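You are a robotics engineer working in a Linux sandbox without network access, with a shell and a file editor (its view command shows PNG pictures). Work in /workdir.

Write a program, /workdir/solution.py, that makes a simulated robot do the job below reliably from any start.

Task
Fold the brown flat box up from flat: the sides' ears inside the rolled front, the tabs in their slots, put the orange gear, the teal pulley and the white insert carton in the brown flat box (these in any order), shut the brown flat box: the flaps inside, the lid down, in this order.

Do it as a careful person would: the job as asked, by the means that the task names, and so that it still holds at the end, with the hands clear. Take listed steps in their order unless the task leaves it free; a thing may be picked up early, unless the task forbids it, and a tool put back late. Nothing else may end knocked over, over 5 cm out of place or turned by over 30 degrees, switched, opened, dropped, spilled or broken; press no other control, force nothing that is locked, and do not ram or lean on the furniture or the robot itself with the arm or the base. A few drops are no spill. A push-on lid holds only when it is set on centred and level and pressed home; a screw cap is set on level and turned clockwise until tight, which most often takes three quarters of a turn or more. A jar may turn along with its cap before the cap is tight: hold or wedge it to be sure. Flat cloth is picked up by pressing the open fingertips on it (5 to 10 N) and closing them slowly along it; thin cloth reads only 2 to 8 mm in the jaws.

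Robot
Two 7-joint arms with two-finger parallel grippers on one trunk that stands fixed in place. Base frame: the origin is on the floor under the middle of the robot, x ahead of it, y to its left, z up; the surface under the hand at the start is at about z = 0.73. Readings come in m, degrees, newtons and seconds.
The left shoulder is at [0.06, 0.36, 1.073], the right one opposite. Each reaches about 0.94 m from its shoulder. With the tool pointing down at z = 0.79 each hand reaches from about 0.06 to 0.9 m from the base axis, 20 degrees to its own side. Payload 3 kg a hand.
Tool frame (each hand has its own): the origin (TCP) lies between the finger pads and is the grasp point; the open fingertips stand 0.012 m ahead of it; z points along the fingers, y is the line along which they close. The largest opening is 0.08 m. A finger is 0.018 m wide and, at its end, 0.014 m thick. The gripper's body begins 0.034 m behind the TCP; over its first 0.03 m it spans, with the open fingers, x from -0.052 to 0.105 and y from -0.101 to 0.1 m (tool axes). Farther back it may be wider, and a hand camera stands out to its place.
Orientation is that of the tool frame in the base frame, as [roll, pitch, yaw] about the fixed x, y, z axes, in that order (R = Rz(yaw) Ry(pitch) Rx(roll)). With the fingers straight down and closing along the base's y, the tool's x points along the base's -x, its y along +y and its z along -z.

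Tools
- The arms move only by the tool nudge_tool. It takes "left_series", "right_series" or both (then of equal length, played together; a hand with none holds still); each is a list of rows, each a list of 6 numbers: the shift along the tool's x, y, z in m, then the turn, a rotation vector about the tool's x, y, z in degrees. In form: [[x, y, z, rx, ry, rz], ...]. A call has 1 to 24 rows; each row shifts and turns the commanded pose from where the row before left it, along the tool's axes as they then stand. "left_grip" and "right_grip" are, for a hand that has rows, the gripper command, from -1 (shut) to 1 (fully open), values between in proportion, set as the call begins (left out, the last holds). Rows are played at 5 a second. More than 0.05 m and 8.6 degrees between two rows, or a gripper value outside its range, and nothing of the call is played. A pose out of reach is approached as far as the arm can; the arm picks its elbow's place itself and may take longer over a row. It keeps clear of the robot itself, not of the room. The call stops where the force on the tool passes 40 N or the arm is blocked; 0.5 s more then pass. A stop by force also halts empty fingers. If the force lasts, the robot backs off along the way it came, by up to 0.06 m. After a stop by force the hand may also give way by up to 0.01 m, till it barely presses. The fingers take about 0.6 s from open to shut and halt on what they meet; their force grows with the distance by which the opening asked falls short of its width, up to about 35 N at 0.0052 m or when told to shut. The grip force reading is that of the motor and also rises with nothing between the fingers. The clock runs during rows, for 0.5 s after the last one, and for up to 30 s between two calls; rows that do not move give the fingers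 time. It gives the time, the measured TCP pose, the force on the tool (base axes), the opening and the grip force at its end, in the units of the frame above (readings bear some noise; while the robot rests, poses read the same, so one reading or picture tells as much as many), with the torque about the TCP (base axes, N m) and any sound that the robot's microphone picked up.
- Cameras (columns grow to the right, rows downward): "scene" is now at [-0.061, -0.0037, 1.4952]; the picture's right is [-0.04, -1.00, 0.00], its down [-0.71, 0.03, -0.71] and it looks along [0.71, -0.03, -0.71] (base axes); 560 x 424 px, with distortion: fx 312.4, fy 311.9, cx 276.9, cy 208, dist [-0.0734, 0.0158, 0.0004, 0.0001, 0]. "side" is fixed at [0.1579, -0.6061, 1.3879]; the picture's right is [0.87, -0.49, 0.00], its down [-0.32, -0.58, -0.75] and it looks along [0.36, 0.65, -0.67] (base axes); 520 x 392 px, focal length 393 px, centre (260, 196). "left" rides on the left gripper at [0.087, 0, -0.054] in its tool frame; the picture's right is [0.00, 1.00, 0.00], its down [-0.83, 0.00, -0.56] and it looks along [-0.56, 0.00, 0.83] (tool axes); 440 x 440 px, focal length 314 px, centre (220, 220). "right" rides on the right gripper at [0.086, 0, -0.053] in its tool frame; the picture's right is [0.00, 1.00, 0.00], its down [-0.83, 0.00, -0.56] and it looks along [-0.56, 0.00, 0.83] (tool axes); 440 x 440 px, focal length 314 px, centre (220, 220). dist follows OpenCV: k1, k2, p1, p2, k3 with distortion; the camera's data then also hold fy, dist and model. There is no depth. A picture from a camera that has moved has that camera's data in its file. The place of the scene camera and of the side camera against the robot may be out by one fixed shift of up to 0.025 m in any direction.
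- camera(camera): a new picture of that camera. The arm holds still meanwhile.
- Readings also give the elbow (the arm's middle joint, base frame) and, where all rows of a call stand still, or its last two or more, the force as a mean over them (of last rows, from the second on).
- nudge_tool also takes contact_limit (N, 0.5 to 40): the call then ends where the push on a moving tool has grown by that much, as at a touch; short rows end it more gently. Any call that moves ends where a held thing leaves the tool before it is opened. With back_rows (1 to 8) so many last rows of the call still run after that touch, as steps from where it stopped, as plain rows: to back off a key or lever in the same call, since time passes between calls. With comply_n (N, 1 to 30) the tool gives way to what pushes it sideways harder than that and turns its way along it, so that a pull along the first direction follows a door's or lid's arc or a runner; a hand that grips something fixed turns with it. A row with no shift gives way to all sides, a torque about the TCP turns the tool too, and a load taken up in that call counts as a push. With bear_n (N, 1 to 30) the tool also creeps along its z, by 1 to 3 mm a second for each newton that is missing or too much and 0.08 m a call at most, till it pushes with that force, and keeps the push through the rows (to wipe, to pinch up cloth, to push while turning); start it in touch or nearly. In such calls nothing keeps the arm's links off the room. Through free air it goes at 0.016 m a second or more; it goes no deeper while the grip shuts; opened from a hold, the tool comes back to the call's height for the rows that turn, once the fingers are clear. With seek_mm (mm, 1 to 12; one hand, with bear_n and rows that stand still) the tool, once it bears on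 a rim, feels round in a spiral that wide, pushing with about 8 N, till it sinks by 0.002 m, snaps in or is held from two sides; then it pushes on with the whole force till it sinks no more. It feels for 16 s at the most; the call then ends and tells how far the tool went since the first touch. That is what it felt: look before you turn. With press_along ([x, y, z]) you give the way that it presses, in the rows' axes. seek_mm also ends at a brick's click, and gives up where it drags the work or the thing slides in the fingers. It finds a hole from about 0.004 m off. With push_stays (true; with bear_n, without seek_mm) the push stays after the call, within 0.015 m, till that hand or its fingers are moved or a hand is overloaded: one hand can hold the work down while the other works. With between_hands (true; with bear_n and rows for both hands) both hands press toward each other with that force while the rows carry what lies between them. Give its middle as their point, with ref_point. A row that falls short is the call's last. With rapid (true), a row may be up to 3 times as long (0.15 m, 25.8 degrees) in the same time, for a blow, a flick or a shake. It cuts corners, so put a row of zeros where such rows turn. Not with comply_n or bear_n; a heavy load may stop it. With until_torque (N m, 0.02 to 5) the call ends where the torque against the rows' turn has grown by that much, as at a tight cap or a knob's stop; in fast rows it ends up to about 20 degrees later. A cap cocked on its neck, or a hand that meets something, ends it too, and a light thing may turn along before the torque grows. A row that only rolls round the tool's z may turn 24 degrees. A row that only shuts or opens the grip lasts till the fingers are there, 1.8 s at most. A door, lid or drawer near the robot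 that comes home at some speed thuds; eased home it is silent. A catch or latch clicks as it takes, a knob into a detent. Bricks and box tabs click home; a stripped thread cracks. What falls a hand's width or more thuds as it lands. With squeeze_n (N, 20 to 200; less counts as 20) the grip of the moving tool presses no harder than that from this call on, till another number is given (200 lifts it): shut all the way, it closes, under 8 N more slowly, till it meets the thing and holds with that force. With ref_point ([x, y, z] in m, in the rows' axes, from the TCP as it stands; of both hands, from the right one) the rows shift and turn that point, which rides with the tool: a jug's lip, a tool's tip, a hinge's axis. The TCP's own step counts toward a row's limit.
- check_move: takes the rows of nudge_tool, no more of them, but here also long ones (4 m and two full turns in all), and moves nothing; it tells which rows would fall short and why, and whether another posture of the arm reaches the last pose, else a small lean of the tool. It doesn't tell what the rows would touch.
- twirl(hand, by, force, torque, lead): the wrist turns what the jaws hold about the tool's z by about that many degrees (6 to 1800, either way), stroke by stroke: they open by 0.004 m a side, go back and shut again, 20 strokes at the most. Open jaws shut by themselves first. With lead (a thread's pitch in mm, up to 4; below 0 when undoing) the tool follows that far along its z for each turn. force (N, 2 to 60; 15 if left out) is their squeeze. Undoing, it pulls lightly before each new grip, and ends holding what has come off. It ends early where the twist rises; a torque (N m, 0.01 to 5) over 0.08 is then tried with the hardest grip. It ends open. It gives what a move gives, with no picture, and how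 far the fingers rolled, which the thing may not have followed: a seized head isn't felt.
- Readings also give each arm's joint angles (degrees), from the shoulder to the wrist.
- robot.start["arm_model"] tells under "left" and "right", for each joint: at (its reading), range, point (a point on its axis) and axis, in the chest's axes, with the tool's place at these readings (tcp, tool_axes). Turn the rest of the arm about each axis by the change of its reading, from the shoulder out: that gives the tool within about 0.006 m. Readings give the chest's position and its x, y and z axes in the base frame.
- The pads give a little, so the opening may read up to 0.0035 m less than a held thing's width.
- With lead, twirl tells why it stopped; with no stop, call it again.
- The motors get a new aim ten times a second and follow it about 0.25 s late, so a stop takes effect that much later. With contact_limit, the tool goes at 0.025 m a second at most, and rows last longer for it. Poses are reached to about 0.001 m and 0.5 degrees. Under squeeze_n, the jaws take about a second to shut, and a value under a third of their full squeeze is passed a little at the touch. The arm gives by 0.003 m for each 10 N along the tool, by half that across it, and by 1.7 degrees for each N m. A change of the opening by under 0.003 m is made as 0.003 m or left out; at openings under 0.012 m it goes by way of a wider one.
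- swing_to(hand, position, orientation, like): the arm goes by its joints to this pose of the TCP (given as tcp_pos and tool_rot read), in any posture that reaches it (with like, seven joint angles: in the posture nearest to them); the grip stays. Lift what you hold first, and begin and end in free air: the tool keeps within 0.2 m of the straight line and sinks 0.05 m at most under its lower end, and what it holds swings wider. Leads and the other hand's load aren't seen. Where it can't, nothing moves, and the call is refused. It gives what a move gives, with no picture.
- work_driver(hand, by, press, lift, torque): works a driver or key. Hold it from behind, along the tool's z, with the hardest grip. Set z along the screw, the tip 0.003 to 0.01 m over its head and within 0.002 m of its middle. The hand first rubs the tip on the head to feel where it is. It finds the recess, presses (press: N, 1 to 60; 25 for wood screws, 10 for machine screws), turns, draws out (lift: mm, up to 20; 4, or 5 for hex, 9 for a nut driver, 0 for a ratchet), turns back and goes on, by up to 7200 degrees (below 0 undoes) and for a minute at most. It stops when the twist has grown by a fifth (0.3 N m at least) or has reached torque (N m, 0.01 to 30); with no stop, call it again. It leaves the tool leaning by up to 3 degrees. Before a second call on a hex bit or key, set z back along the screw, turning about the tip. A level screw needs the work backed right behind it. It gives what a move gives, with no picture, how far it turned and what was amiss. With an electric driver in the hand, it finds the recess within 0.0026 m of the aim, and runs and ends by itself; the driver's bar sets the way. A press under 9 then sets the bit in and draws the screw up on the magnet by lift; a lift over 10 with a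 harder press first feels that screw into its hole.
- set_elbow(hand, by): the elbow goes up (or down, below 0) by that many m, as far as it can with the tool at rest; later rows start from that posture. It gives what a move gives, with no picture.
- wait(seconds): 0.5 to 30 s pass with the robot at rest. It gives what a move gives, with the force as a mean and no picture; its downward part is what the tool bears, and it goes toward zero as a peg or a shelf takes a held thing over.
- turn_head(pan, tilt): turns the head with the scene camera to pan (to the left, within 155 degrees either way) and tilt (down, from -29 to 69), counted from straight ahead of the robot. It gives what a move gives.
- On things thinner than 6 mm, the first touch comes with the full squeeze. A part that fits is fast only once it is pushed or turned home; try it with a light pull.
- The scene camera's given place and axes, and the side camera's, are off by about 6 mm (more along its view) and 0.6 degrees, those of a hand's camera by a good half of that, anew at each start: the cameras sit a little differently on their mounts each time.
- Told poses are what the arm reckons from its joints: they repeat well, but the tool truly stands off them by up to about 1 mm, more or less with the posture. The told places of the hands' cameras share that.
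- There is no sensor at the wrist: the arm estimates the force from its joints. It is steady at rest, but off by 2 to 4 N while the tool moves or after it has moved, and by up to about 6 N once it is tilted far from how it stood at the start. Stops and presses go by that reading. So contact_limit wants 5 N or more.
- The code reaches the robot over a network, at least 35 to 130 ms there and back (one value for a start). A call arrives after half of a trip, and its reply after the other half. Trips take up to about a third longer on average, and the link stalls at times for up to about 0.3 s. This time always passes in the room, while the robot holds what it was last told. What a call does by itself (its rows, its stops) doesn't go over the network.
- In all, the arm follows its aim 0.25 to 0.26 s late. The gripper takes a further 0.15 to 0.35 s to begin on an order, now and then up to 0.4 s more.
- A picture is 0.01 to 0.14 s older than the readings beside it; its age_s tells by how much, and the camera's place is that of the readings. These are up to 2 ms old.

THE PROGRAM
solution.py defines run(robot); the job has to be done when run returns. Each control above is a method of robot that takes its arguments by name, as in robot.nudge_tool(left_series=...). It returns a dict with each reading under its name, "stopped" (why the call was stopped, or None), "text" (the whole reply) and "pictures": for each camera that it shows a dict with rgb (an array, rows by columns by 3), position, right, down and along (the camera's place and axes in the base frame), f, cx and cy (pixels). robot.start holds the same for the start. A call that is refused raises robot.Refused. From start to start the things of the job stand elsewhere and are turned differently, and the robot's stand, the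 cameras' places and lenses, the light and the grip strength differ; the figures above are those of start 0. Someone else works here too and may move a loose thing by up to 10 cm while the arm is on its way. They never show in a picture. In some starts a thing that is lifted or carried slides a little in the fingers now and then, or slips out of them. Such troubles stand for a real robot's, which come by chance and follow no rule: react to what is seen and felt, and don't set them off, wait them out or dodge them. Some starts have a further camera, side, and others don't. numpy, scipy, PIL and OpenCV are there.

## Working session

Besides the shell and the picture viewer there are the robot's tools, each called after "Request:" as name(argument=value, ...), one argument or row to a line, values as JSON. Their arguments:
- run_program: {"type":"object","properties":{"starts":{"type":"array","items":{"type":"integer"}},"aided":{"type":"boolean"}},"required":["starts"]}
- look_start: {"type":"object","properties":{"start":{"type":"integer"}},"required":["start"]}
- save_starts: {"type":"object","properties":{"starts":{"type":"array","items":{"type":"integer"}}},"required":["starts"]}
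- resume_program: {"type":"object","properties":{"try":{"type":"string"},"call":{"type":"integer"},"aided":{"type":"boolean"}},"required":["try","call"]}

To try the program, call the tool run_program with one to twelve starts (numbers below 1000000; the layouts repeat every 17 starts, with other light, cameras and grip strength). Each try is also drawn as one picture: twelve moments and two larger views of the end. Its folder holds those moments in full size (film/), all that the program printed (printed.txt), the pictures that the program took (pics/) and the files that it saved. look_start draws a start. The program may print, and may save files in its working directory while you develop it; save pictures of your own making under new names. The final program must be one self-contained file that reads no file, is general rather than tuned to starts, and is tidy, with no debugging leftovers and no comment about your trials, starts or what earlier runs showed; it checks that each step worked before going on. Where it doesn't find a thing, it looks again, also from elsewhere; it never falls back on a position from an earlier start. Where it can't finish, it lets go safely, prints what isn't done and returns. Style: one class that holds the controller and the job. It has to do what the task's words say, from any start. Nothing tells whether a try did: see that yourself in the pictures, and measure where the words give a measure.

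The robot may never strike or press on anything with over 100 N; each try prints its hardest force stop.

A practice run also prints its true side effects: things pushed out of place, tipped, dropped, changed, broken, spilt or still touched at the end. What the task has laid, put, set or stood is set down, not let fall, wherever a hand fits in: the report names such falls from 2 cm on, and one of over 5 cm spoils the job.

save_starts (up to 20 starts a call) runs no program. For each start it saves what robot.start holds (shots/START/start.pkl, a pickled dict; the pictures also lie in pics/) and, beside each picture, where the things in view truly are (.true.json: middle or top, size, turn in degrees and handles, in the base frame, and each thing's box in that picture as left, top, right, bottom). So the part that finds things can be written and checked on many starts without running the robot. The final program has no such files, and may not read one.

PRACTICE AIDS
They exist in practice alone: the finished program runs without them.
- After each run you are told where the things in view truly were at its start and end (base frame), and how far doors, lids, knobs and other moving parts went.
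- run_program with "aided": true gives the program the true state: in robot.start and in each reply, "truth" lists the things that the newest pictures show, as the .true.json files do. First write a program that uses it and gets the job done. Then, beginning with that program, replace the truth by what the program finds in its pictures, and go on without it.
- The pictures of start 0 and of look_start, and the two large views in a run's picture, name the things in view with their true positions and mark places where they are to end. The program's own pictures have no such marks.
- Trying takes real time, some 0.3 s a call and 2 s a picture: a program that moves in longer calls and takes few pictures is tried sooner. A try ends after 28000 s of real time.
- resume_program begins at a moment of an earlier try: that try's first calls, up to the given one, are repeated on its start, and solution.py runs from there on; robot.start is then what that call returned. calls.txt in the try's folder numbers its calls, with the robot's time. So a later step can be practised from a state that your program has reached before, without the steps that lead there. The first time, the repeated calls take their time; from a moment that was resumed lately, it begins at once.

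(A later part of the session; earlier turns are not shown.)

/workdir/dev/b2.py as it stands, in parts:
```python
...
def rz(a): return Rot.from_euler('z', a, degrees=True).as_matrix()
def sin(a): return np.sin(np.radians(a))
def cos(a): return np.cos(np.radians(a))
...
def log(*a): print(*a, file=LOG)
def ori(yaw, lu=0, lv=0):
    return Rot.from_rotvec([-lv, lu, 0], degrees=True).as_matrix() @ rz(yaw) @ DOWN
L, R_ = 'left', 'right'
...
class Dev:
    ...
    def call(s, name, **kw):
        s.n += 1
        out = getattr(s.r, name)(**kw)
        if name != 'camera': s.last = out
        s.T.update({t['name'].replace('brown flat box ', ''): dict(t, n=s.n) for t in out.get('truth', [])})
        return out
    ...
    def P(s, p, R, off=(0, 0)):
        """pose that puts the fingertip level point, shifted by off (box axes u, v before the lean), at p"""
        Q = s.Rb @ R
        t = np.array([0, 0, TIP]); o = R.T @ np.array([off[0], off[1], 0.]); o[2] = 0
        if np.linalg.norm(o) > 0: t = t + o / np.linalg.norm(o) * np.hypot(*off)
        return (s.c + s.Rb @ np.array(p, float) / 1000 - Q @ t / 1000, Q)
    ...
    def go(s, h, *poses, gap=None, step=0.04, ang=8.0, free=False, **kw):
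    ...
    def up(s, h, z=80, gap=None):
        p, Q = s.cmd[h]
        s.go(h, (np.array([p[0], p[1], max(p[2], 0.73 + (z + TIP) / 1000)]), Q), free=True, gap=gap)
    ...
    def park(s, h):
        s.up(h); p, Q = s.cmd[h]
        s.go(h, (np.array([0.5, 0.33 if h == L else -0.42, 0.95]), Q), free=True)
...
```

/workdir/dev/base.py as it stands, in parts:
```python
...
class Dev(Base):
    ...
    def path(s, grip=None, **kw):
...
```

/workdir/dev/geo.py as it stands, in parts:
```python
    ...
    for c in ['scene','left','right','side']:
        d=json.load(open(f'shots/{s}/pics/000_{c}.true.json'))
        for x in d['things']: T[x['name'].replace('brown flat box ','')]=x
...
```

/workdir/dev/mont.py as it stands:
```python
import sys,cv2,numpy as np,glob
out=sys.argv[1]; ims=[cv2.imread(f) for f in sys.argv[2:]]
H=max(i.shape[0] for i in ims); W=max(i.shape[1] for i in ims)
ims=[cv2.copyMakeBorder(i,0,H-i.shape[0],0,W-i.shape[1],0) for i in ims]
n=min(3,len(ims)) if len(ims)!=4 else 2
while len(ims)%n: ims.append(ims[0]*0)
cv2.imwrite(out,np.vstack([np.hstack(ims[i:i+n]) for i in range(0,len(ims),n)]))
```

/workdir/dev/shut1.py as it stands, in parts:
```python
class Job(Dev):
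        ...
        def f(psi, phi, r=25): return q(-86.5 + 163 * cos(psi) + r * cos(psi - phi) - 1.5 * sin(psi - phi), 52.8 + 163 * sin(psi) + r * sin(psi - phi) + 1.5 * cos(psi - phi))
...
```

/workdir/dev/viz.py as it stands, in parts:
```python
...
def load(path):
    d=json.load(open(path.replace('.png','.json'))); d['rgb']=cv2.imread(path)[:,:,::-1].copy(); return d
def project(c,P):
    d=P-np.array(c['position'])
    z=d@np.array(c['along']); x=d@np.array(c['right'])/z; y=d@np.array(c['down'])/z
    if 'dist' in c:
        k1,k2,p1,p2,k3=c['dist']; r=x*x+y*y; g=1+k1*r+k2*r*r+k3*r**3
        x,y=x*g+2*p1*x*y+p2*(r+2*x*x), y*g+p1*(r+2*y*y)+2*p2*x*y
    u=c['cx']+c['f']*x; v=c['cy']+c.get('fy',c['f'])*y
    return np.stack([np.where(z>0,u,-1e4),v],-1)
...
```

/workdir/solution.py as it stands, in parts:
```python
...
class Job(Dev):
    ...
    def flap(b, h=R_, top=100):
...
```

View /workdir/v/m.png

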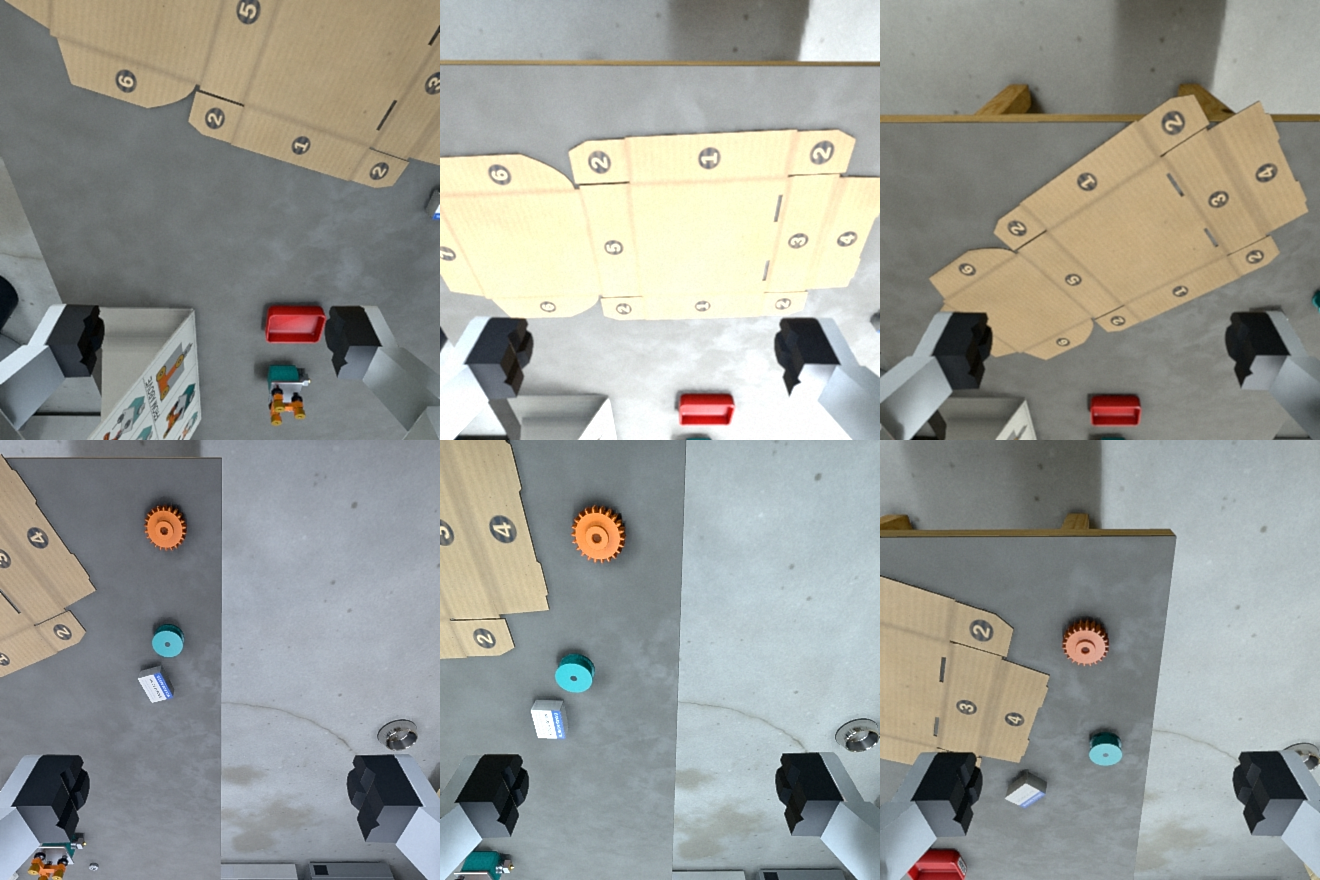

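```bash
cd /workdir
cat > dev/c1.py <<'E'
class Job(Dev):
    def view(b, h, p, yaw, z, lu=0, lv=0):
        back = rz(yaw) @ np.array([-30, 0, 0])
        b.go(h, b.P((p[0] + back[0], p[1] + back[1], z), ori(yaw, lu, lv)), free=True); b.call('camera', camera=h)
    def main(b):
        b.park(R_)
        for yaw in (0, 90, -90, -170): b.view(L, (0, 40), yaw, 200)
        b.view(L, (0, 40), -90, 200, 0, 20); b.view(L, (-30, 40), 0, 200, -20, 0)
        for p in ((0, 130), (-90, 100), (80, 100), (-90, 0), (80, 0)): b.view(L, p, 0, 80)
        b.view(L, (-55, 255), 0, 80); b.view(L, (-55, 255), -90, 80); b.view(L, (-120, 255), 0, 50); b.view(L, (130, 231), 0, 60)
        b.up(L, 200); b.park(L)
        for yaw in (0, -90, 90, 170): b.view(R_, (0, -80), yaw, 200)
        b.view(R_, (0, -80), 90, 200, 0, -20); b.view(R_, (-30, -80), 0, 200, -20, 0)
        for p in ((0, -300), (-80, -230), (70, -230), (-90, -110), (80, -110)): b.view(R_, p, 0, 80)
        b.up(R_, 200); b.park(R_); b.call('camera', camera='scene')
E
cat dev/b2.py dev/c1.py > solution.py
```

```text
(no output)
```

Request:
run_program(
  starts=[11],
  aided=true,
)

```text
start 11: the program ran to its end; ended at 11 s after 12 calls; force stops 0; side effects: none; picture: runs/044_start11/film.png
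truly, at the start (base frame, m): brown flat box middle [0.605, -0.07, 0.731], turned -174.0 degrees; orange gear middle [0.524, 0.178, 0.741], turned 11.0 degrees; brown flat box inside top [0.605, -0.072, 0.733], turned -174.0 degrees; teal pulley middle [0.607, 0.193, 0.74], turned 3.0 degrees; white insert carton middle [0.776, 0.18, 0.74], turned -62.0 degrees; brown flat box back wall middle [0.617, -0.182, 0.731], turned to -0.0 degrees (shut 90.0, open 0.0); brown flat box right back ear middle [0.506, -0.194, 0.731], turned to 0.0 degrees (shut 90.0, open 0.0); brown flat box right side middle [0.493, -0.083, 0.731], turned to 0.0 degrees (shut 90.0, open 0.0); brown flat box lid middle [0.629, -0.288, 0.731], turned to 0.0 degrees (shut 90.0, open 0.0); brown flat box right lid wing middle [0.528, -0.303, 0.731], turned to 0.0 degrees (shut 90.0, open 0.0); brown flat box left back ear middle [0.729, -0.169, 0.731], turned to 0.0 degrees (shut 90.0, open 0.0); brown flat box left side middle [0.716, -0.058, 0.731], turned to 0.0 degrees (shut 90.0, open 0.0); brown flat box left lid wing middle [0.731, -0.28, 0.731], turned to 0.0 degrees (shut 90.0, open 0.0); brown flat box front wall middle [0.593, 0.041, 0.731], turned to -0.0 degrees (shut 90.0, open 0.0); brown flat box inner wall middle [0.586, 0.098, 0.731], turned to -0.0 degrees (shut 90.0, open 0.0); brown flat box right front ear middle [0.481, 0.029, 0.731], turned to -0.0 degrees (shut 90.0, open 0.0)
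truly, at the end (base frame, m): brown flat box middle [0.605, -0.07, 0.731], turned -174.0 degrees; orange gear middle [0.524, 0.178, 0.741], turned 11.0 degrees; brown flat box inside top [0.605, -0.072, 0.733], turned -174.0 degrees; teal pulley middle [0.607, 0.193, 0.74], turned 3.0 degrees; white insert carton middle [0.776, 0.18, 0.74], turned -62.0 degrees; brown flat box front wall middle [0.593, 0.041, 0.731], turned to -0.0 degrees (shut 90.0, open 0.0); brown flat box right side middle [0.493, -0.083, 0.731], turned to 0.0 degrees (shut 90.0, open 0.0); brown flat box left side middle [0.716, -0.058, 0.731], turned to 0.0 degrees (shut 90.0, open 0.0); brown flat box wall top middle [0.589, 0.07, 0.731], turned to -0.0 degrees (shut 90.0, open 0.0); brown flat box back wall middle [0.617, -0.182, 0.731], turned to -0.0 degrees (shut 90.0, open 0.0); brown flat box right lid wing middle [0.528, -0.303, 0.731], turned to 0.0 degrees (shut 90.0, open 0.0); brown flat box right front ear middle [0.481, 0.029, 0.731], turned to -0.0 degrees (shut 90.0, open 0.0); brown flat box left front ear middle [0.704, 0.054, 0.731], turned to -0.0 degrees (shut 90.0, open 0.0); brown flat box inner wall middle [0.586, 0.098, 0.731], turned to -0.0 degrees (shut 90.0, open 0.0); brown flat box lid flap middle [0.64, -0.39, 0.731], turned to 0.0 degrees (shut 90.0, open 0.0); brown flat box right back ear middle [0.506, -0.194, 0.731], turned to 0.0 degrees (shut 90.0, open 0.0)
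truly, parts that move: brown flat box back wall turns from 90 (shut) to 0 (open) degrees: -0 at the start, -0 to -0 on the way, -0 at the end; brown flat box right back ear turns from 90 (shut) to 0 (open) degrees: 0 at the start, 0 to 0 on the way, 0 at the end; brown flat box right side turns from 90 (shut) to 0 (open) degrees: 0 at the start, 0 to 0 on the way, 0 at the end; brown flat box lid turns from 90 (shut) to 0 (open) degrees: 0 at the start, 0 to 0 on the way, 0 at the end; brown flat box right lid wing turns from 90 (shut) to 0 (open) degrees: 0 at the start, 0 to 0 on the way, 0 at the end; brown flat box left back ear turns from 90 (shut) to 0 (open) degrees: 0 at the start, 0 to 0 on the way, 0 at the end; brown flat box left side turns from 90 (shut) to 0 (open) degrees: 0 at the start, 0 to 0 on the way, 0 at the end; brown flat box left lid wing turns from 90 (shut) to 0 (open) degrees: 0 at the start, 0 to 0 on the way, 0 at the end
```

```bash
cd /workdir; cat runs/044_start11/log.txt; cat runs/044_start11/calls.txt; head -c 1500 runs/044_start11/printed.txt
```

```text
SHORT 8 left  row 4 (row 4: joint 7 at its end (1 is at the shoulder); short by 0.003 m and 8.0 degrees)
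ABORT #12  | box [0. 0. 1.] -354 tilt 0
1 0.1 s camera
2 1.4 s nudge_tool
3 3.3 s nudge_tool
4 5.5 s nudge_tool
5 5.6 s camera
6 8.6 s nudge_tool
7 8.6 s camera
8 10.3 s nudge_tool
9 10.4 s camera
10 10.5 s camera
11 10.6 s camera
12 10.6 s camera
```

```bash
cd /workdir; sed -i 's/for yaw in (0, 90, -90, -170): b.view(L/for yaw in (90, 0, -90, -170): b.view(L/; s/for yaw in (0, -90, 90, 170): b.view(R_/for yaw in (-90, 0, 90, 170): b.view(R_/' dev/c1.py; cat dev/b2.py dev/c1.py > solution.py
```

```text
(no output)
```

Request:
run_program(
  starts=[11],
  aided=true,
)

```text
start 11: the program ran to its end; ended at 77 s after 62 calls; force stops 0; side effects: none; picture: runs/045_start11/film.png
truly, at the start (base frame, m): brown flat box middle [0.605, -0.07, 0.731], turned -174.0 degrees; orange gear middle [0.524, 0.178, 0.741], turned 11.0 degrees; brown flat box inside top [0.605, -0.072, 0.733], turned -174.0 degrees; teal pulley middle [0.607, 0.193, 0.74], turned 3.0 degrees; white insert carton middle [0.776, 0.18, 0.74], turned -62.0 degrees; brown flat box back wall middle [0.617, -0.182, 0.731], turned to -0.0 degrees (shut 90.0, open 0.0); brown flat box right back ear middle [0.506, -0.194, 0.731], turned to 0.0 degrees (shut 90.0, open 0.0); brown flat box right side middle [0.493, -0.083, 0.731], turned to 0.0 degrees (shut 90.0, open 0.0); brown flat box lid middle [0.629, -0.288, 0.731], turned to 0.0 degrees (shut 90.0, open 0.0); brown flat box right lid wing middle [0.528, -0.303, 0.731], turned to 0.0 degrees (shut 90.0, open 0.0); brown flat box left back ear middle [0.729, -0.169, 0.731], turned to 0.0 degrees (shut 90.0, open 0.0); brown flat box left side middle [0.716, -0.058, 0.731], turned to 0.0 degrees (shut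 90.0, open 0.0); brown flat box left lid wing middle [0.731, -0.28, 0.731], turned to 0.0 degrees (shut 90.0, open 0.0); brown flat box front wall middle [0.593, 0.041, 0.731], turned to -0.0 degrees (shut 90.0, open 0.0); brown flat box inner wall middle [0.586, 0.098, 0.731], turned to -0.0 degrees (shut 90.0, open 0.0); brown flat box right front ear middle [0.481, 0.029, 0.731], turned to -0.0 degrees (shut 90.0, open 0.0)
truly, at the end (base frame, m): brown flat box middle [0.605, -0.07, 0.731], turned -174.0 degrees; orange gear middle [0.524, 0.178, 0.741], turned 11.0 degrees; brown flat box inside top [0.605, -0.072, 0.733], turned -174.0 degrees; teal pulley middle [0.607, 0.193, 0.74], turned 3.0 degrees; white insert carton middle [0.776, 0.18, 0.74], turned -62.0 degrees; brown flat box right lid wing middle [0.528, -0.303, 0.731], turned to 0.0 degrees (shut 90.0, open 0.0); brown flat box lid flap middle [0.64, -0.39, 0.731], turned to 0.0 degrees (shut 90.0, open 0.0); brown flat box lid middle [0.629, -0.288, 0.731], turned to 0.0 degrees (shut 90.0, open 0.0); brown flat box right back ear middle [0.506, -0.194, 0.731], turned to 0.0 degrees (shut 90.0, open 0.0); brown flat box inner wall middle [0.586, 0.098, 0.731], turned to -0.0 degrees (shut 90.0, open 0.0); brown flat box back wall middle [0.617, -0.182, 0.731], turned to -0.0 degrees (shut 90.0, open 0.0); brown flat box left lid wing middle [0.731, -0.28, 0.731], turned to 0.0 degrees (shut 90.0, open 0.0); brown flat box wall top middle [0.589, 0.07, 0.731], turned to -0.0 degrees (shut 90.0, open 0.0); brown flat box right front ear middle [0.481, 0.029, 0.731], turned to -0.0 degrees (shut 90.0, open 0.0); brown flat box front wall middle [0.593, 0.041, 0.731], turned to -0.0 degrees (shut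 90.0, open 0.0); brown flat box right side middle [0.493, -0.083, 0.731], turned to 0.0 degrees (shut 90.0, open 0.0)
truly, parts that move: brown flat box back wall turns from 90 (shut) to 0 (open) degrees: -0 at the start, -0 to -0 on the way, -0 at the end; brown flat box right back ear turns from 90 (shut) to 0 (open) degrees: 0 at the start, 0 to 0 on the way, 0 at the end; brown flat box right side turns from 90 (shut) to 0 (open) degrees: 0 at the start, 0 to 0 on the way, 0 at the end; brown flat box lid turns from 90 (shut) to 0 (open) degrees: 0 at the start, 0 to 0 on the way, 0 at the end; brown flat box right lid wing turns from 90 (shut) to 0 (open) degrees: 0 at the start, 0 to 0 on the way, 0 at the end; brown flat box left back ear turns from 90 (shut) to 0 (open) degrees: 0 at the start, 0 to 0 on the way, 0 at the end; brown flat box left side turns from 90 (shut) to 0 (open) degrees: 0 at the start, 0 to 0 on the way, 0 at the end; brown flat box left lid wing turns from 90 (shut) to 0 (open) degrees: 0 at the start, 0 to 0 on the way, 0 at the end
```

```bash
cd /workdir; d=runs/045_start11/pics; ls $d/*.png | tr '\n' ' ' | sed "s#$d/##g"; L=($(ls $d/*_left.png)); python3 dev/mont.py v/m.png ${L[7]} ${L[8]} ${L[12]} ${L[13]} ${L[14]} ${L[15]}; python3 -c "
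import cv2; i=cv2.imread('v/m.png'); print(i.shape)"
```

```text
000_left.png 000_right.png 000_scene.png 000_side.png 001_scene.png 006_left.png 008_left.png 011_left.png 013_left.png 016_left.png 018_left.png 020_left.png 023_left.png 025_left.png 027_left.png 030_left.png 032_left.png 035_left.png 037_left.png 040_left.png 046_right.png 048_right.png 051_right.png 053_right.png 056_right.png 058_right.png 061_right.png 063_right.png 065_right.png 067_right.png 070_right.png 074_scene.png (880, 1320, 3)
```

View /workdir/v/m.png

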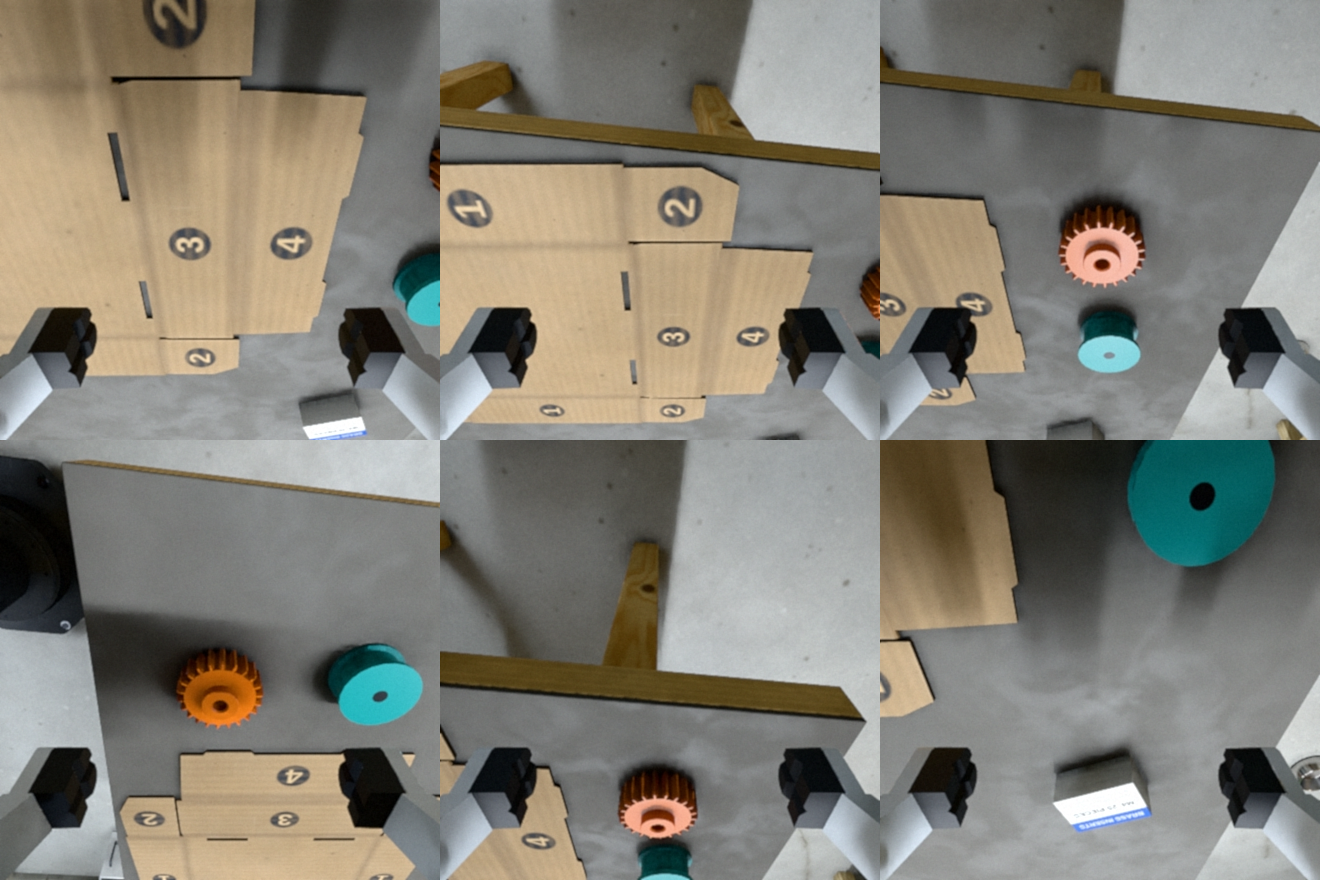

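```bash
cd /workdir; cat > dev/ba.py <<'E'
import sys; sys.path.insert(0,'dev')
from viz import *
from scipy.optimize import least_squares
from scipy.ndimage import map_coordinates
np.set_printoptions(precision=2,suppress=True,linewidth=200)
D={'s+':(110,0),'s-':(-110,0),'fe+':(110,113),'fe-':(-110,113),'be+':(110,-113),'be-':(-110,-113),'f':(0,112),'i':(0,169),'b':(0,-113),'w+':(101,-219),'w-':(-101,-219),'fl':(0,-320)}
N=list(D); D0=np.array([D[n] for n in N],float)
fs=sorted(glob.glob('runs/045_start11/pics/*_left.png')+glob.glob('runs/045_start11/pics/*_right.png'))
C=[dict(load(f),h=int('right' in f),name=f[-13:]) for f in fs]
def cam(c,o):
    R=np.array([c['right'],c['down'],c['along']]).T; U,_,V=np.linalg.svd(R); R=U@V
    Q=R@Rot.from_rotvec(o[3:6],degrees=True).as_matrix()
    return dict(c,position=np.array(c['position'])+R@o[:3]/1000,right=Q[:,0],down=Q[:,1],along=Q[:,2])
def world(b,uv,z=3): 
    uv=np.array(uv,float); return np.concatenate([uv,np.full(uv.shape[:-1]+(1,),z)],-1)/1000@rz(b[2]).T+[b[0]/1000,b[1]/1000,0.73]
def detect(c,b,uv):
    g=np.log(c['rgb'].astype(float)[...,0]+8); uv=np.array(uv,float)
    a=np.linspace(0,2*np.pi,48,endpoint=False); d=np.stack([np.cos(a),np.sin(a)],-1)
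    g=c['rgb'].astype(float)[...,0]
    def S(P):
        m=project(c,world(b,P))-0.5
        if m.min()<1 or m.max()>438: return None
        return map_coordinates(g,[m[...,1],m[...,0]],order=1)
    G=np.stack(np.meshgrid(np.arange(-7,7.1,1),np.arange(-7,7.1,1)),-1).reshape(-1,1,2)
    o,i=S(uv+G+14*d),S(uv+G+9.5*d)
    if o is None: return
    sc=np.median((o-i)/(o+i),1); k=sc.argmax()
    if sc[k]<0.12: return
    uv=uv+G[k,0]
    for it in range(2):
        r=np.arange(8.5,15,0.1); p=S(uv+d[:,None]*r[:,None])
        if p is None: return
        gr=np.gradient(p,axis=1).clip(0)**3; e=(gr*r).sum(1)/(gr.sum(1)+1e-9)
        s=least_squares(lambda x: d@x[:2]+x[2]-e,[0,0,12],loss='cauchy',f_scale=0.2)
        uv=uv+s.x[:2]
    if np.median(abs(s.fun))>0.25: return
    return project(c,world(b,uv)),s.x[2]
b=np.array([605,-70,6.]); O=np.zeros((2,6)); Dm=D0.copy(); dz=0
for it in range(2):
    obs=[]
    for k,c in enumerate(C):
        for j in range(len(N)):
            r=detect(cam(c,O[c['h']]),b,Dm[j])
            if r: obs.append((k,j,r[0],r[1]))
    def un(x):
        return x[:3],x[3:15].reshape(2,6),x[15:39].reshape(-1,2),x[39]
    def res(x):
        b,O,Dm,dz=un(x); cs=[cam(c,O[c['h']]) for c in C]
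        r=[project(cs[k],world(b,Dm[j],3+dz))-m for k,j,m,_ in obs]
        return np.r_[np.ravel(r),10*Dm[:,0].sum(),10*(Dm[:2,1].sum()),10*(Dm[7,0]-Dm[11,0])]
    s=least_squares(res,np.r_[b,O.ravel(),Dm.ravel(),dz],loss='soft_l1',f_scale=0.3); b,O,Dm,dz=un(s.x)
    print(len(obs),'rms',s.fun.std(),'b',b,'dz',dz,'radius',np.median([o[3] for o in obs])); print(O)
for j,n in enumerate(N): print(n,Dm[j],np.round(np.median([o[3] for o in obs if o[1]==j]),2),end='; ')
print()
r=s.fun[:-3].reshape(-1,2)
for k,c in enumerate(C):
    q=r[[o[0]==k for o in obs]]
    if len(q): print(c['name'],len(q),q.mean(0),q.std(0))
import pickle; pickle.dump((b,dz,[cam(c,O[c['h']]) for c in C]),open('dev/ba.pkl','wb'))
E
python3 dev/ba.py
```

```text
102 rms 0.3555048894204206 b [605.3  -70.62   6.17] dz -0.6686434492397694 radius 11.820737000352977
[[ 0.23  2.78  1.5   0.14  0.1   0.01]
 [-1.96 -1.82 -4.81  0.37  0.31  0.29]]
103 rms 0.3650732014286218 b [605.27 -70.63   6.17] dz -0.720240534300897 radius 11.836574246787224
[[ 0.2   2.76  1.55  0.14  0.1   0.01]
 [-1.92 -1.84 -4.82  0.37  0.3   0.29]]
s+ [111.97   0.33] 11.68; s- [-111.85   -0.33] 11.71; fe+ [112.59 113.42] 12.23; fe- [-112.96  113.39] 12.24; be+ [ 113.48 -112.13] 12.09; be- [-112.15 -112.55] 12.04; f [ -0.11 111.97] 11.86; i [ -0.29 170.4 ] 11.77; b [  -0.19 -112.21] 11.95; w+ [ 103.49 -219.08] 11.79; w- [-103.69 -219.56] 11.85; fl [  -0.29 -322.14] 11.99; 
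/000_left.png 3 [ 0.36 -0.14] [0.07 0.08]
000_right.png 4 [ 0.26 -0.02] [0.07 0.08]
/006_left.png 5 [0.2  0.32] [0.05 0.12]
/008_left.png 6 [ 0.01 -0.13] [0.1  0.28]
/011_left.png 8 [-0.46  0.05] [0.35 0.15]
/013_left.png 5 [0.17 0.19] [0.15 0.18]
/016_left.png 7 [-0.22  0.1 ] [0.28 0.2 ]
/018_left.png 6 [-0.31 -0.26] [0.22 0.24]
/020_left.png 3 [-0.91  0.46] [0.09 0.03]
/023_left.png 4 [ 0.27 -0.03] [0.15 0.09]
/025_left.png 3 [-0.02 -0.41] [0.08 0.12]
/027_left.png 4 [ 0.64 -0.18] [0.15 0.06]
/030_left.png 1 [-0.49  0.1 ] [0. 0.]
/032_left.png 1 [ 0.08 -0.01] [0. 0.]
/035_left.png 3 [0.3  0.04] [0.13 0.15]
/037_left.png 1 [-0.33 -0.09] [0. 0.]
046_right.png 6 [ 0.68 -0.48] [0.54 0.2 ]
048_right.png 3 [0.16 0.19] [0.08 0.1 ]
051_right.png 5 [0.13 0.19] [0.13 0.25]
053_right.png 4 [-0.01 -0.37] [0.26 0.17]
056_right.png 6 [-0.67  0.1 ] [0.19 0.21]
058_right.png 3 [-0.26  0.29] [0.09 0.09]
061_right.png 2 [-0.25  0.  ] [0.17 0.02]
063_right.png 2 [-0.4  -0.07] [0.02 0.07]
065_right.png 1 [-0.13  0.03] [0. 0.]
067_right.png 4 [0.04 0.19] [0.12 0.16]
070_right.png 3 [-0.01  0.02] [0.18 0.1 ]
```

```bash
cd /workdir; cat > dev/mos.py <<'E'
import sys,pickle; sys.path.insert(0,'dev')
from viz import *
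b,dz,C=pickle.load(open('dev/ba.pkl','rb'))
res=0.33; us=np.arange(145,-0.1,-res); vs=np.arange(205,-352,-res)
U,V=np.meshgrid(us,vs,indexing='ij'); acc=0; W=0
for sg in (1,-1):
  P=np.stack([sg*U,V,0*U+3+dz],-1)/1000@rz(b[2]).T+[b[0]/1000,b[1]/1000,0.73]
  for c in C:
    m=project(c,P).astype(np.float32)-0.5
    ok=(m[...,0]>1)&(m[...,0]<438)&(m[...,1]>1)&(m[...,1]<295)
    d=np.linalg.norm(P-c['position'],axis=-1); w=ok/d**6
    im=cv2.remap(c['rgb'],m[...,0],m[...,1],cv2.INTER_CUBIC).astype(float)
    acc=acc+im*w[...,None]; W=W+w
im=(acc/W[...,None]).astype(np.uint8)[:,:,::-1].copy()
PAN={
'base':[(0,86.5),(86.5,86.5),(86.5,-86.5),(0,-86.5)],
'side':[(86.5,83.2),(137.3,83.2),(137.3,-83.2),(86.5,-83.2)],
'ear':[(89.5,83.2),(136,83.2),(136,123),(127,140.3),(89.5,140.3)],
'bear':[(89.5,-83.2),(136,-83.2),(136,-123),(127,-140.3),(89.5,-140.3)],
'front':[(0,86.5),(84,86.5),(88,92),(88,137.7),(0,137.7)],
'inner':[(0,144.1),(83,144.1),(83,194.5),(62,194.5),(60,197.5),(32,197.5),(30,194.5),(0,194.5)],
'back':[(0,-86.5),(88,-86.5),(88,-137.8),(0,-137.8)],
'lid':[(0,-137.8),(82,-137.8),(82,-300.8),(0,-300.8)],
'wing':[(82,-146),(100,-156),(115,-172),(122,-190),(122,-278),(82,-293)],
'flap':[(0,-300.8),(76,-300.8),(64,-342.8),(0,-342.8)]}
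if len(sys.argv)>1: exec(open(sys.argv[1]).read())
for p in PAN.values():
    for u,v in p: cv2.circle(im,(int(round((205-v)/res)),int(round((145-u)/res))),2,(0,0,255),-1)
for u in range(0,141,10):
    cv2.putText(im,str(u),(0,int((145-u)/res)+4),0,0.35,(0,255,255),1)
    for v in range(-350,201,10): im[min(int(round((145-u)/res)),im.shape[0]-1),int(round((205-v)/res))]=(255,0,0)
for v in range(-340,201,20): cv2.putText(im,str(v),(int((205-v)/res)-10,10),0,0.35,(0,255,255),1)
h=im.shape[1]//2
cv2.imwrite('v/m.png',cv2.resize(np.vstack([im[:,:h],im[:,h:2*h]]),None,fx=1.5,fy=1.5))
E
python3 dev/mos.py
```

```text
(no output)
```

View /workdir/v/m.png

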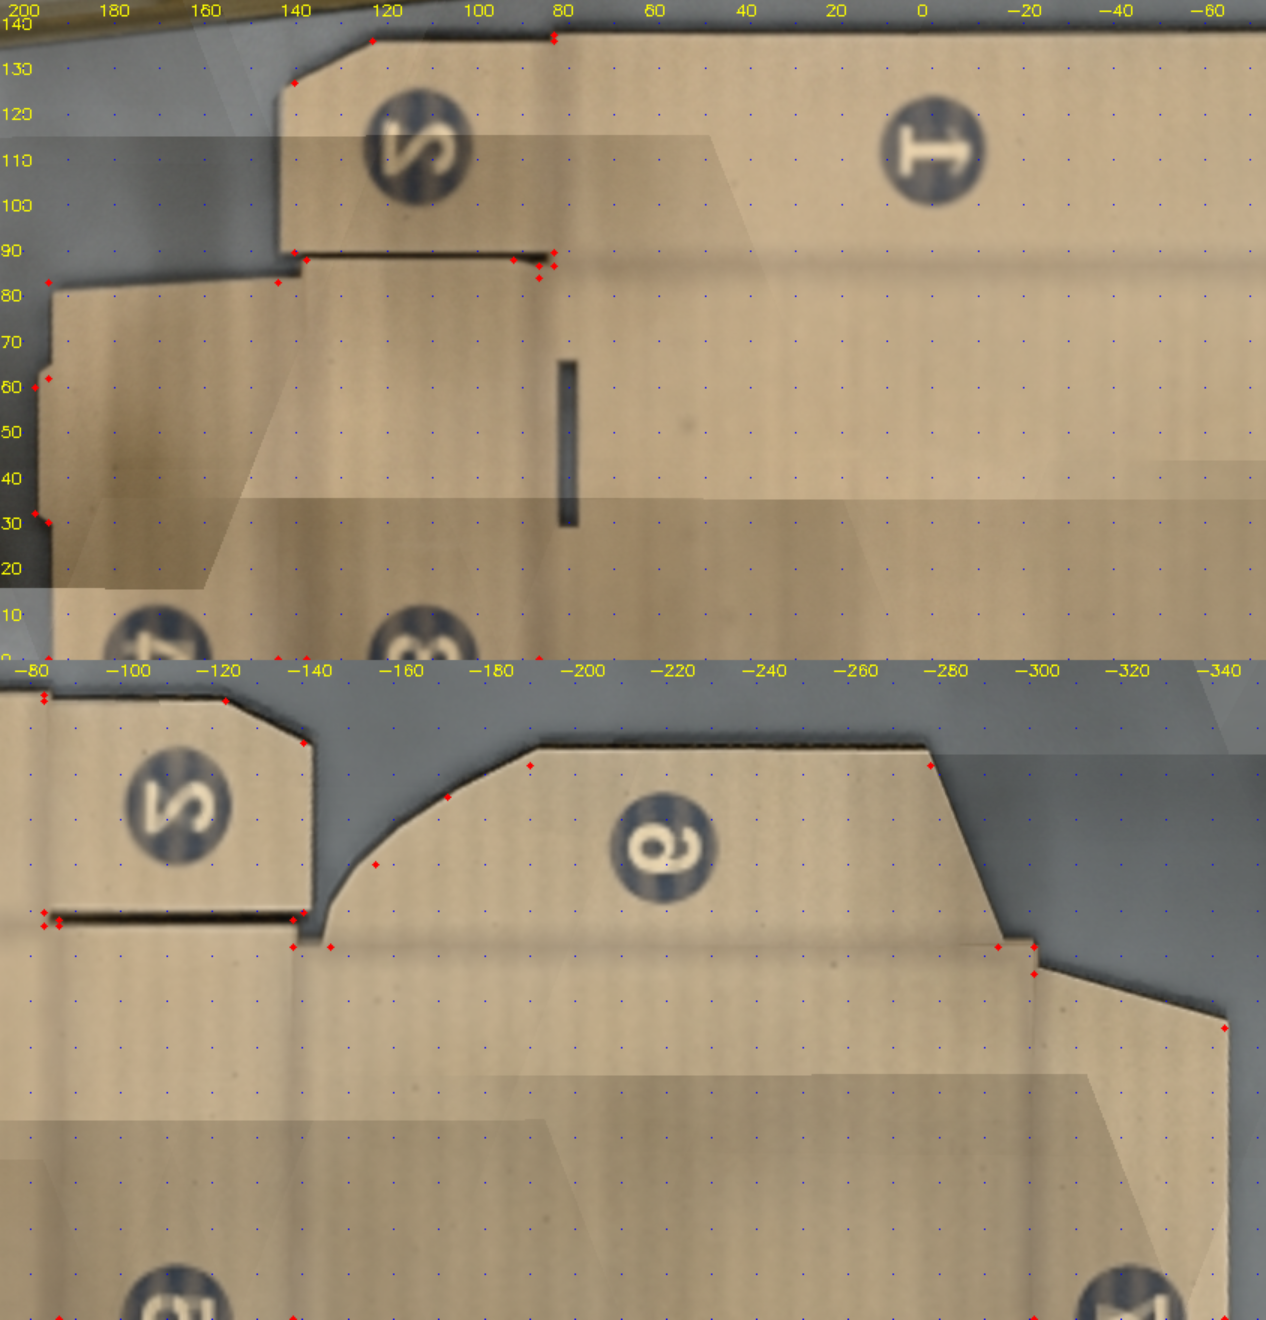

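```bash
cd /workdir
cat > dev/feas.py <<'E'
import sys,pickle; sys.path.insert(0,'dev')
from viz import *
np.set_printoptions(precision=0,suppress=True,linewidth=200)
def lay(s):
    T={}
    for c in ('scene','left','right','side'):
        for x in json.load(open(f'shots/{s}/pics/000_{c}.true.json'))['things']: T[x['name']]=x
    b=T['brown flat box']
    return np.r_[np.array(b['centre'][:2])*1000,b['yaw']%360-180],np.array([T[n]['centre'][:2] for n in ('orange gear','teal pulley','white insert carton')])*1000
def edge(s):
    c=load(f'shots/{s}/pics/000_scene.png'); X,Y=np.meshgrid(np.arange(0.3,0.6,0.002),np.arange(-0.45,0.1,0.005),indexing='ij')
    m=project(c,np.stack([X,Y,0*X+0.73],-1)).astype(np.float32)-0.5; im=cv2.remap(c['rgb'],m[...,0],m[...,1],1).astype(float)
    g=np.log((im[...,0]+5)/(im[...,2]+5)); d=np.median(g[:-4]-g[4:],1); return 300+2*(d.argmax()+2)
G=np.stack(np.meshgrid(np.arange(500,740,5.),np.arange(-320,60,5.),np.arange(-20,31,2.5),indexing='ij'),-1).reshape(-1,3)
def w(G,u,v):
    c,s=np.cos(np.radians(G[:,2])),np.sin(np.radians(G[:,2])); return np.stack([G[:,0]+c*u-s*v,G[:,1]+s*u+c*v],-1)
def slack(G,sg,u,v,z,lean):
    up=np.c_[(w(G,0,1)-G[:,:2])*np.sin(np.radians(lean)),np.full(len(G),np.cos(np.radians(lean)))]
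    d=np.array([60,360*sg,1073])-np.c_[w(G,u,v),np.full(len(G),730+z)]-219.4*up
    a=(d*up).sum(1); return 719-np.hypot(a,np.sqrt((d*d).sum(1)-a*a)-88)
def clear(G,items,rects):
    out=np.full(len(G),1e3)
    c,s=np.cos(np.radians(G[:,2])),np.sin(np.radians(G[:,2]))
    for p,r in zip(items,(24,21,31)):
        d=p-G[:,:2]; u=abs(c*d[:,0]+s*d[:,1]); v=-s*d[:,0]+c*d[:,1]
        for hu,v0,v1 in rects: out=np.minimum(out,np.hypot((u-hu).clip(0),np.maximum(v0-v,v-v1).clip(0))-r)
    return out
ST={'sides':([(1,0,20,8,25),(1,0,172,5,15),(1,87,123,30,0),(1,66,49,30,0),(-1,106,20,0,0),(-1,106,-38,0,0)],[(138,-143,143),(84,0,197)],137),
'front':([(1,0,82,0,0),(1,0,60,40,0)],[(88,-143,143),(84,0,197),(12,0,235)],88),
'close':([(1,33,-25,10,0),(1,0,-185,8,25),(-1,95,-240,0,-10),(-1,95,-215,0,0)],[(90,-343,90),(30,0,120)],125)}
if __name__=='__main__':
  for s in range(17):
    b,it=lay(s); e=edge(s); print(s,b,'edge',e,'safe',int(min(it[:,0].min()-24,b[0]-137)),end=' ')
    for n,(need,rects,hu) in ST.items():
        r=np.min([slack(G,*q) for q in need],0); c=clear(G,it,rects); t=w(G,-hu,0 if n!='close' else -215)[:,0]-e; t2=np.minimum(w(G,-86,86)[:,0],w(G,-86,-86)[:,0])-e
        sc=np.min([r.clip(None,30),c+5,t+10,t2],0)-abs(G[:,2])*0.3; k=sc.argmax(); print('|',n,G[k],np.array([r[k],c[k],t[k]]),end=' ')
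    print()
E
python3 dev/feas.py
```

```text
0 [545. -53. -17.] edge 410 safe 408 | sides [ 570. -200.    0.] [ 31. 125.  23.] | front [ 530. -310.    0.] [ 32. 241.  32.] | close [ 555. -115.    0.] [ 30. 149.  20.] 
1 [ 620. -158.   35.] edge 384 safe 475 | sides [ 545. -225.    0.] [32. 90. 24.] | front [ 500. -320.    0.] [ 42. 147.  28.] | close [ 530. -135.    0.] [30. 77. 21.] 
2 [660. -72.  12.] edge 432 safe 512 | sides [ 590. -175.    0.] [ 32. 139.  21.] | front [ 550. -295.    0.] [ 31. 221.  30.] | close [580. -90.   0.] [ 32. 132.  23.] 
3 [608. -79. -37.] edge 426 safe 471 | sides [ 585. -180.    0.] [ 32. 132.  22.] | front [ 545. -300.    0.] [ 30. 230.  31.] | close [575. -95.   0.] [ 32. 142.  24.] 
4 [ 642. -148.  -37.] edge 388 safe 486 | sides [ 545. -225.    0.] [ 32. 109.  20.] | front [ 505. -320.    0.] [ 39. 175.  29.] | close [ 535. -130.    0.] [ 31. 100.  22.] 
5 [ 599. -142.   24.] edge 432 safe 462 | sides [ 590. -175.    0.] [32. 98. 21.] | front [ 550. -295.    0.] [ 31. 203.  30.] | close [580. -90.   0.] [ 32. 116.  23.] 
6 [ 647. -183.    3.] edge 440 safe 510 | sides [ 600. -165.    0.] [30. 71. 23.] | front [ 560. -285.    0.] [ 32. 153.  32.] | close [585. -85.   0.] [33. 69. 20.] 
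7 [ 592. -191.   10.] edge 402 safe 455 | sides [ 560. -210.    0.] [31. 57. 21.] | front [ 520. -315.    0.] [ 34. 130.  30.] | close [ 550. -115.    0.] [33. 45. 23.] 
8 [ 546. -118.   -7.] edge 386 safe 409 | sides [ 545. -225.    0.] [ 32. 127.  22.] | front [ 505. -320.    0.] [ 39. 229.  31.] | close [ 535. -130.    0.] [ 31. 139.  24.] 
9 [688. -49. -12.] edge 446 safe 504 | sides [ 605. -155.    0.] [ 32. 137.  22.] | front [ 565. -280.    0.] [ 33. 225.  31.] | close [595. -75.   0.] [ 33. 138.  24.] 
10 [ 707. -135.   -6.] edge 488 safe 540 | sides [ 640. -160.   20.] [29. 28. 23.] | front [ 605. -245.    0.] [31. 68. 29.] | close [685. -15. -15.] [30. 27. 21.] 
11 [605. -70.   6.] edge 446 safe 468 | sides [ 605. -155.    0.] [ 32. 112.  22.] | front [ 565. -280.    0.] [ 33. 201.  31.] | close [595. -75.   0.] [ 33. 115.  24.] 
12 [ 658. -178.   36.] edge 520 safe 521 | sides [ 665. -135.   25.] [30. 27. 21.] | front [ 640. -205.    0.] [33. 65. 32.] | close [645. -35.   2.] [21. 16.  9.] 
13 [ 539. -155.    2.] edge 406 safe 402 | sides [ 565. -205.    0.] [31. 58. 22.] | front [ 525. -315.    0.] [ 31. 159.  31.] | close [ 555. -115.    0.] [30. 74. 24.] 
14 [ 632. -194.   38.] edge 372 safe 495 | sides [ 530. -240.    0.] [32. 51. 21.] | front [ 500. -320.    0.] [42. 94. 40.] | close [ 520. -140.    0.] [32. 28. 23.] 
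15 [656.  -3. -21.] edge 492 safe 519 | sides [650. -90.   0.] [32. 90. 21.] | front [ 610. -240.    0.] [ 31. 223.  30.] | close [640. -30.   0.] [ 31. 125.  23.] 
16 [ 603. -142.   -7.] edge 400 safe 432 | sides [ 560. -210.    0.] [31. 71. 23.] | front [ 520. -315.    0.] [ 34. 144.  32.] | close [ 545. -120.    0.] [33. 75. 20.] 
```

```bash
cd /workdir; ls runs/02[4-9]*/pics/*_{left,right}.png runs/03*/pics/*_{left,right}.png runs/04[0-3]*/pics/*_{left,right}.png | grep -v '/000_' | tr '\n' ' ' | sed 's/runs\///g; s/_start11\/pics//g'; cat > dev/cardv.py <<'E'
import sys,cv2,numpy as np
out=[]
for f in sys.argv[1:]:
    im=cv2.imread(f); g=cv2.GaussianBlur(im.astype(np.float32),(0,0),0.8)
    c=np.log((g[...,2]+6)/(g[...,0]+6)); c=((c+0.1)*400).clip(0,255).astype(np.uint8)
    out.append(np.vstack([im,np.dstack([c]*3)]))
cv2.imwrite('v/m.png',np.hstack(out))
E
```

```text
024/131_left.png 024/132_right.png 025/025_left.png 025/026_right.png 027/173_left.png 027/174_right.png 028/176_left.png 028/177_right.png 029/183_left.png 029/184_right.png 030/194_left.png 030/195_right.png 031/199_left.png 031/200_right.png 032/233_left.png 032/234_right.png 033/293_left.png 033/294_right.png 034/328_left.png 034/329_right.png 035/351_left.png 035/352_right.png 036/356_left.png 036/357_right.png 036/369_left.png 036/370_right.png 037/352_left.png 037/353_right.png 037/370_left.png 037/371_right.png 038/329_left.png 038/330_right.png 039/371_left.png 039/372_right.png 040/377_left.png 040/378_right.png 041/379_left.png 041/380_right.png 042/354_left.png 042/357_left.png 042/359_right.png 042/362_left.png 042/364_right.png 042/367_left.png 042/369_right.png 042/372_left.png 042/374_right.png 043/379_left.png 043/380_right.png 
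```

```bash
cd /workdir; python3 dev/cardv.py runs/024_start11/pics/131_left.png runs/031_start11/pics/199_left.png runs/033_start11/pics/294_right.png runs/043_start11/pics/379_left.png
```

```text
(no output)
```

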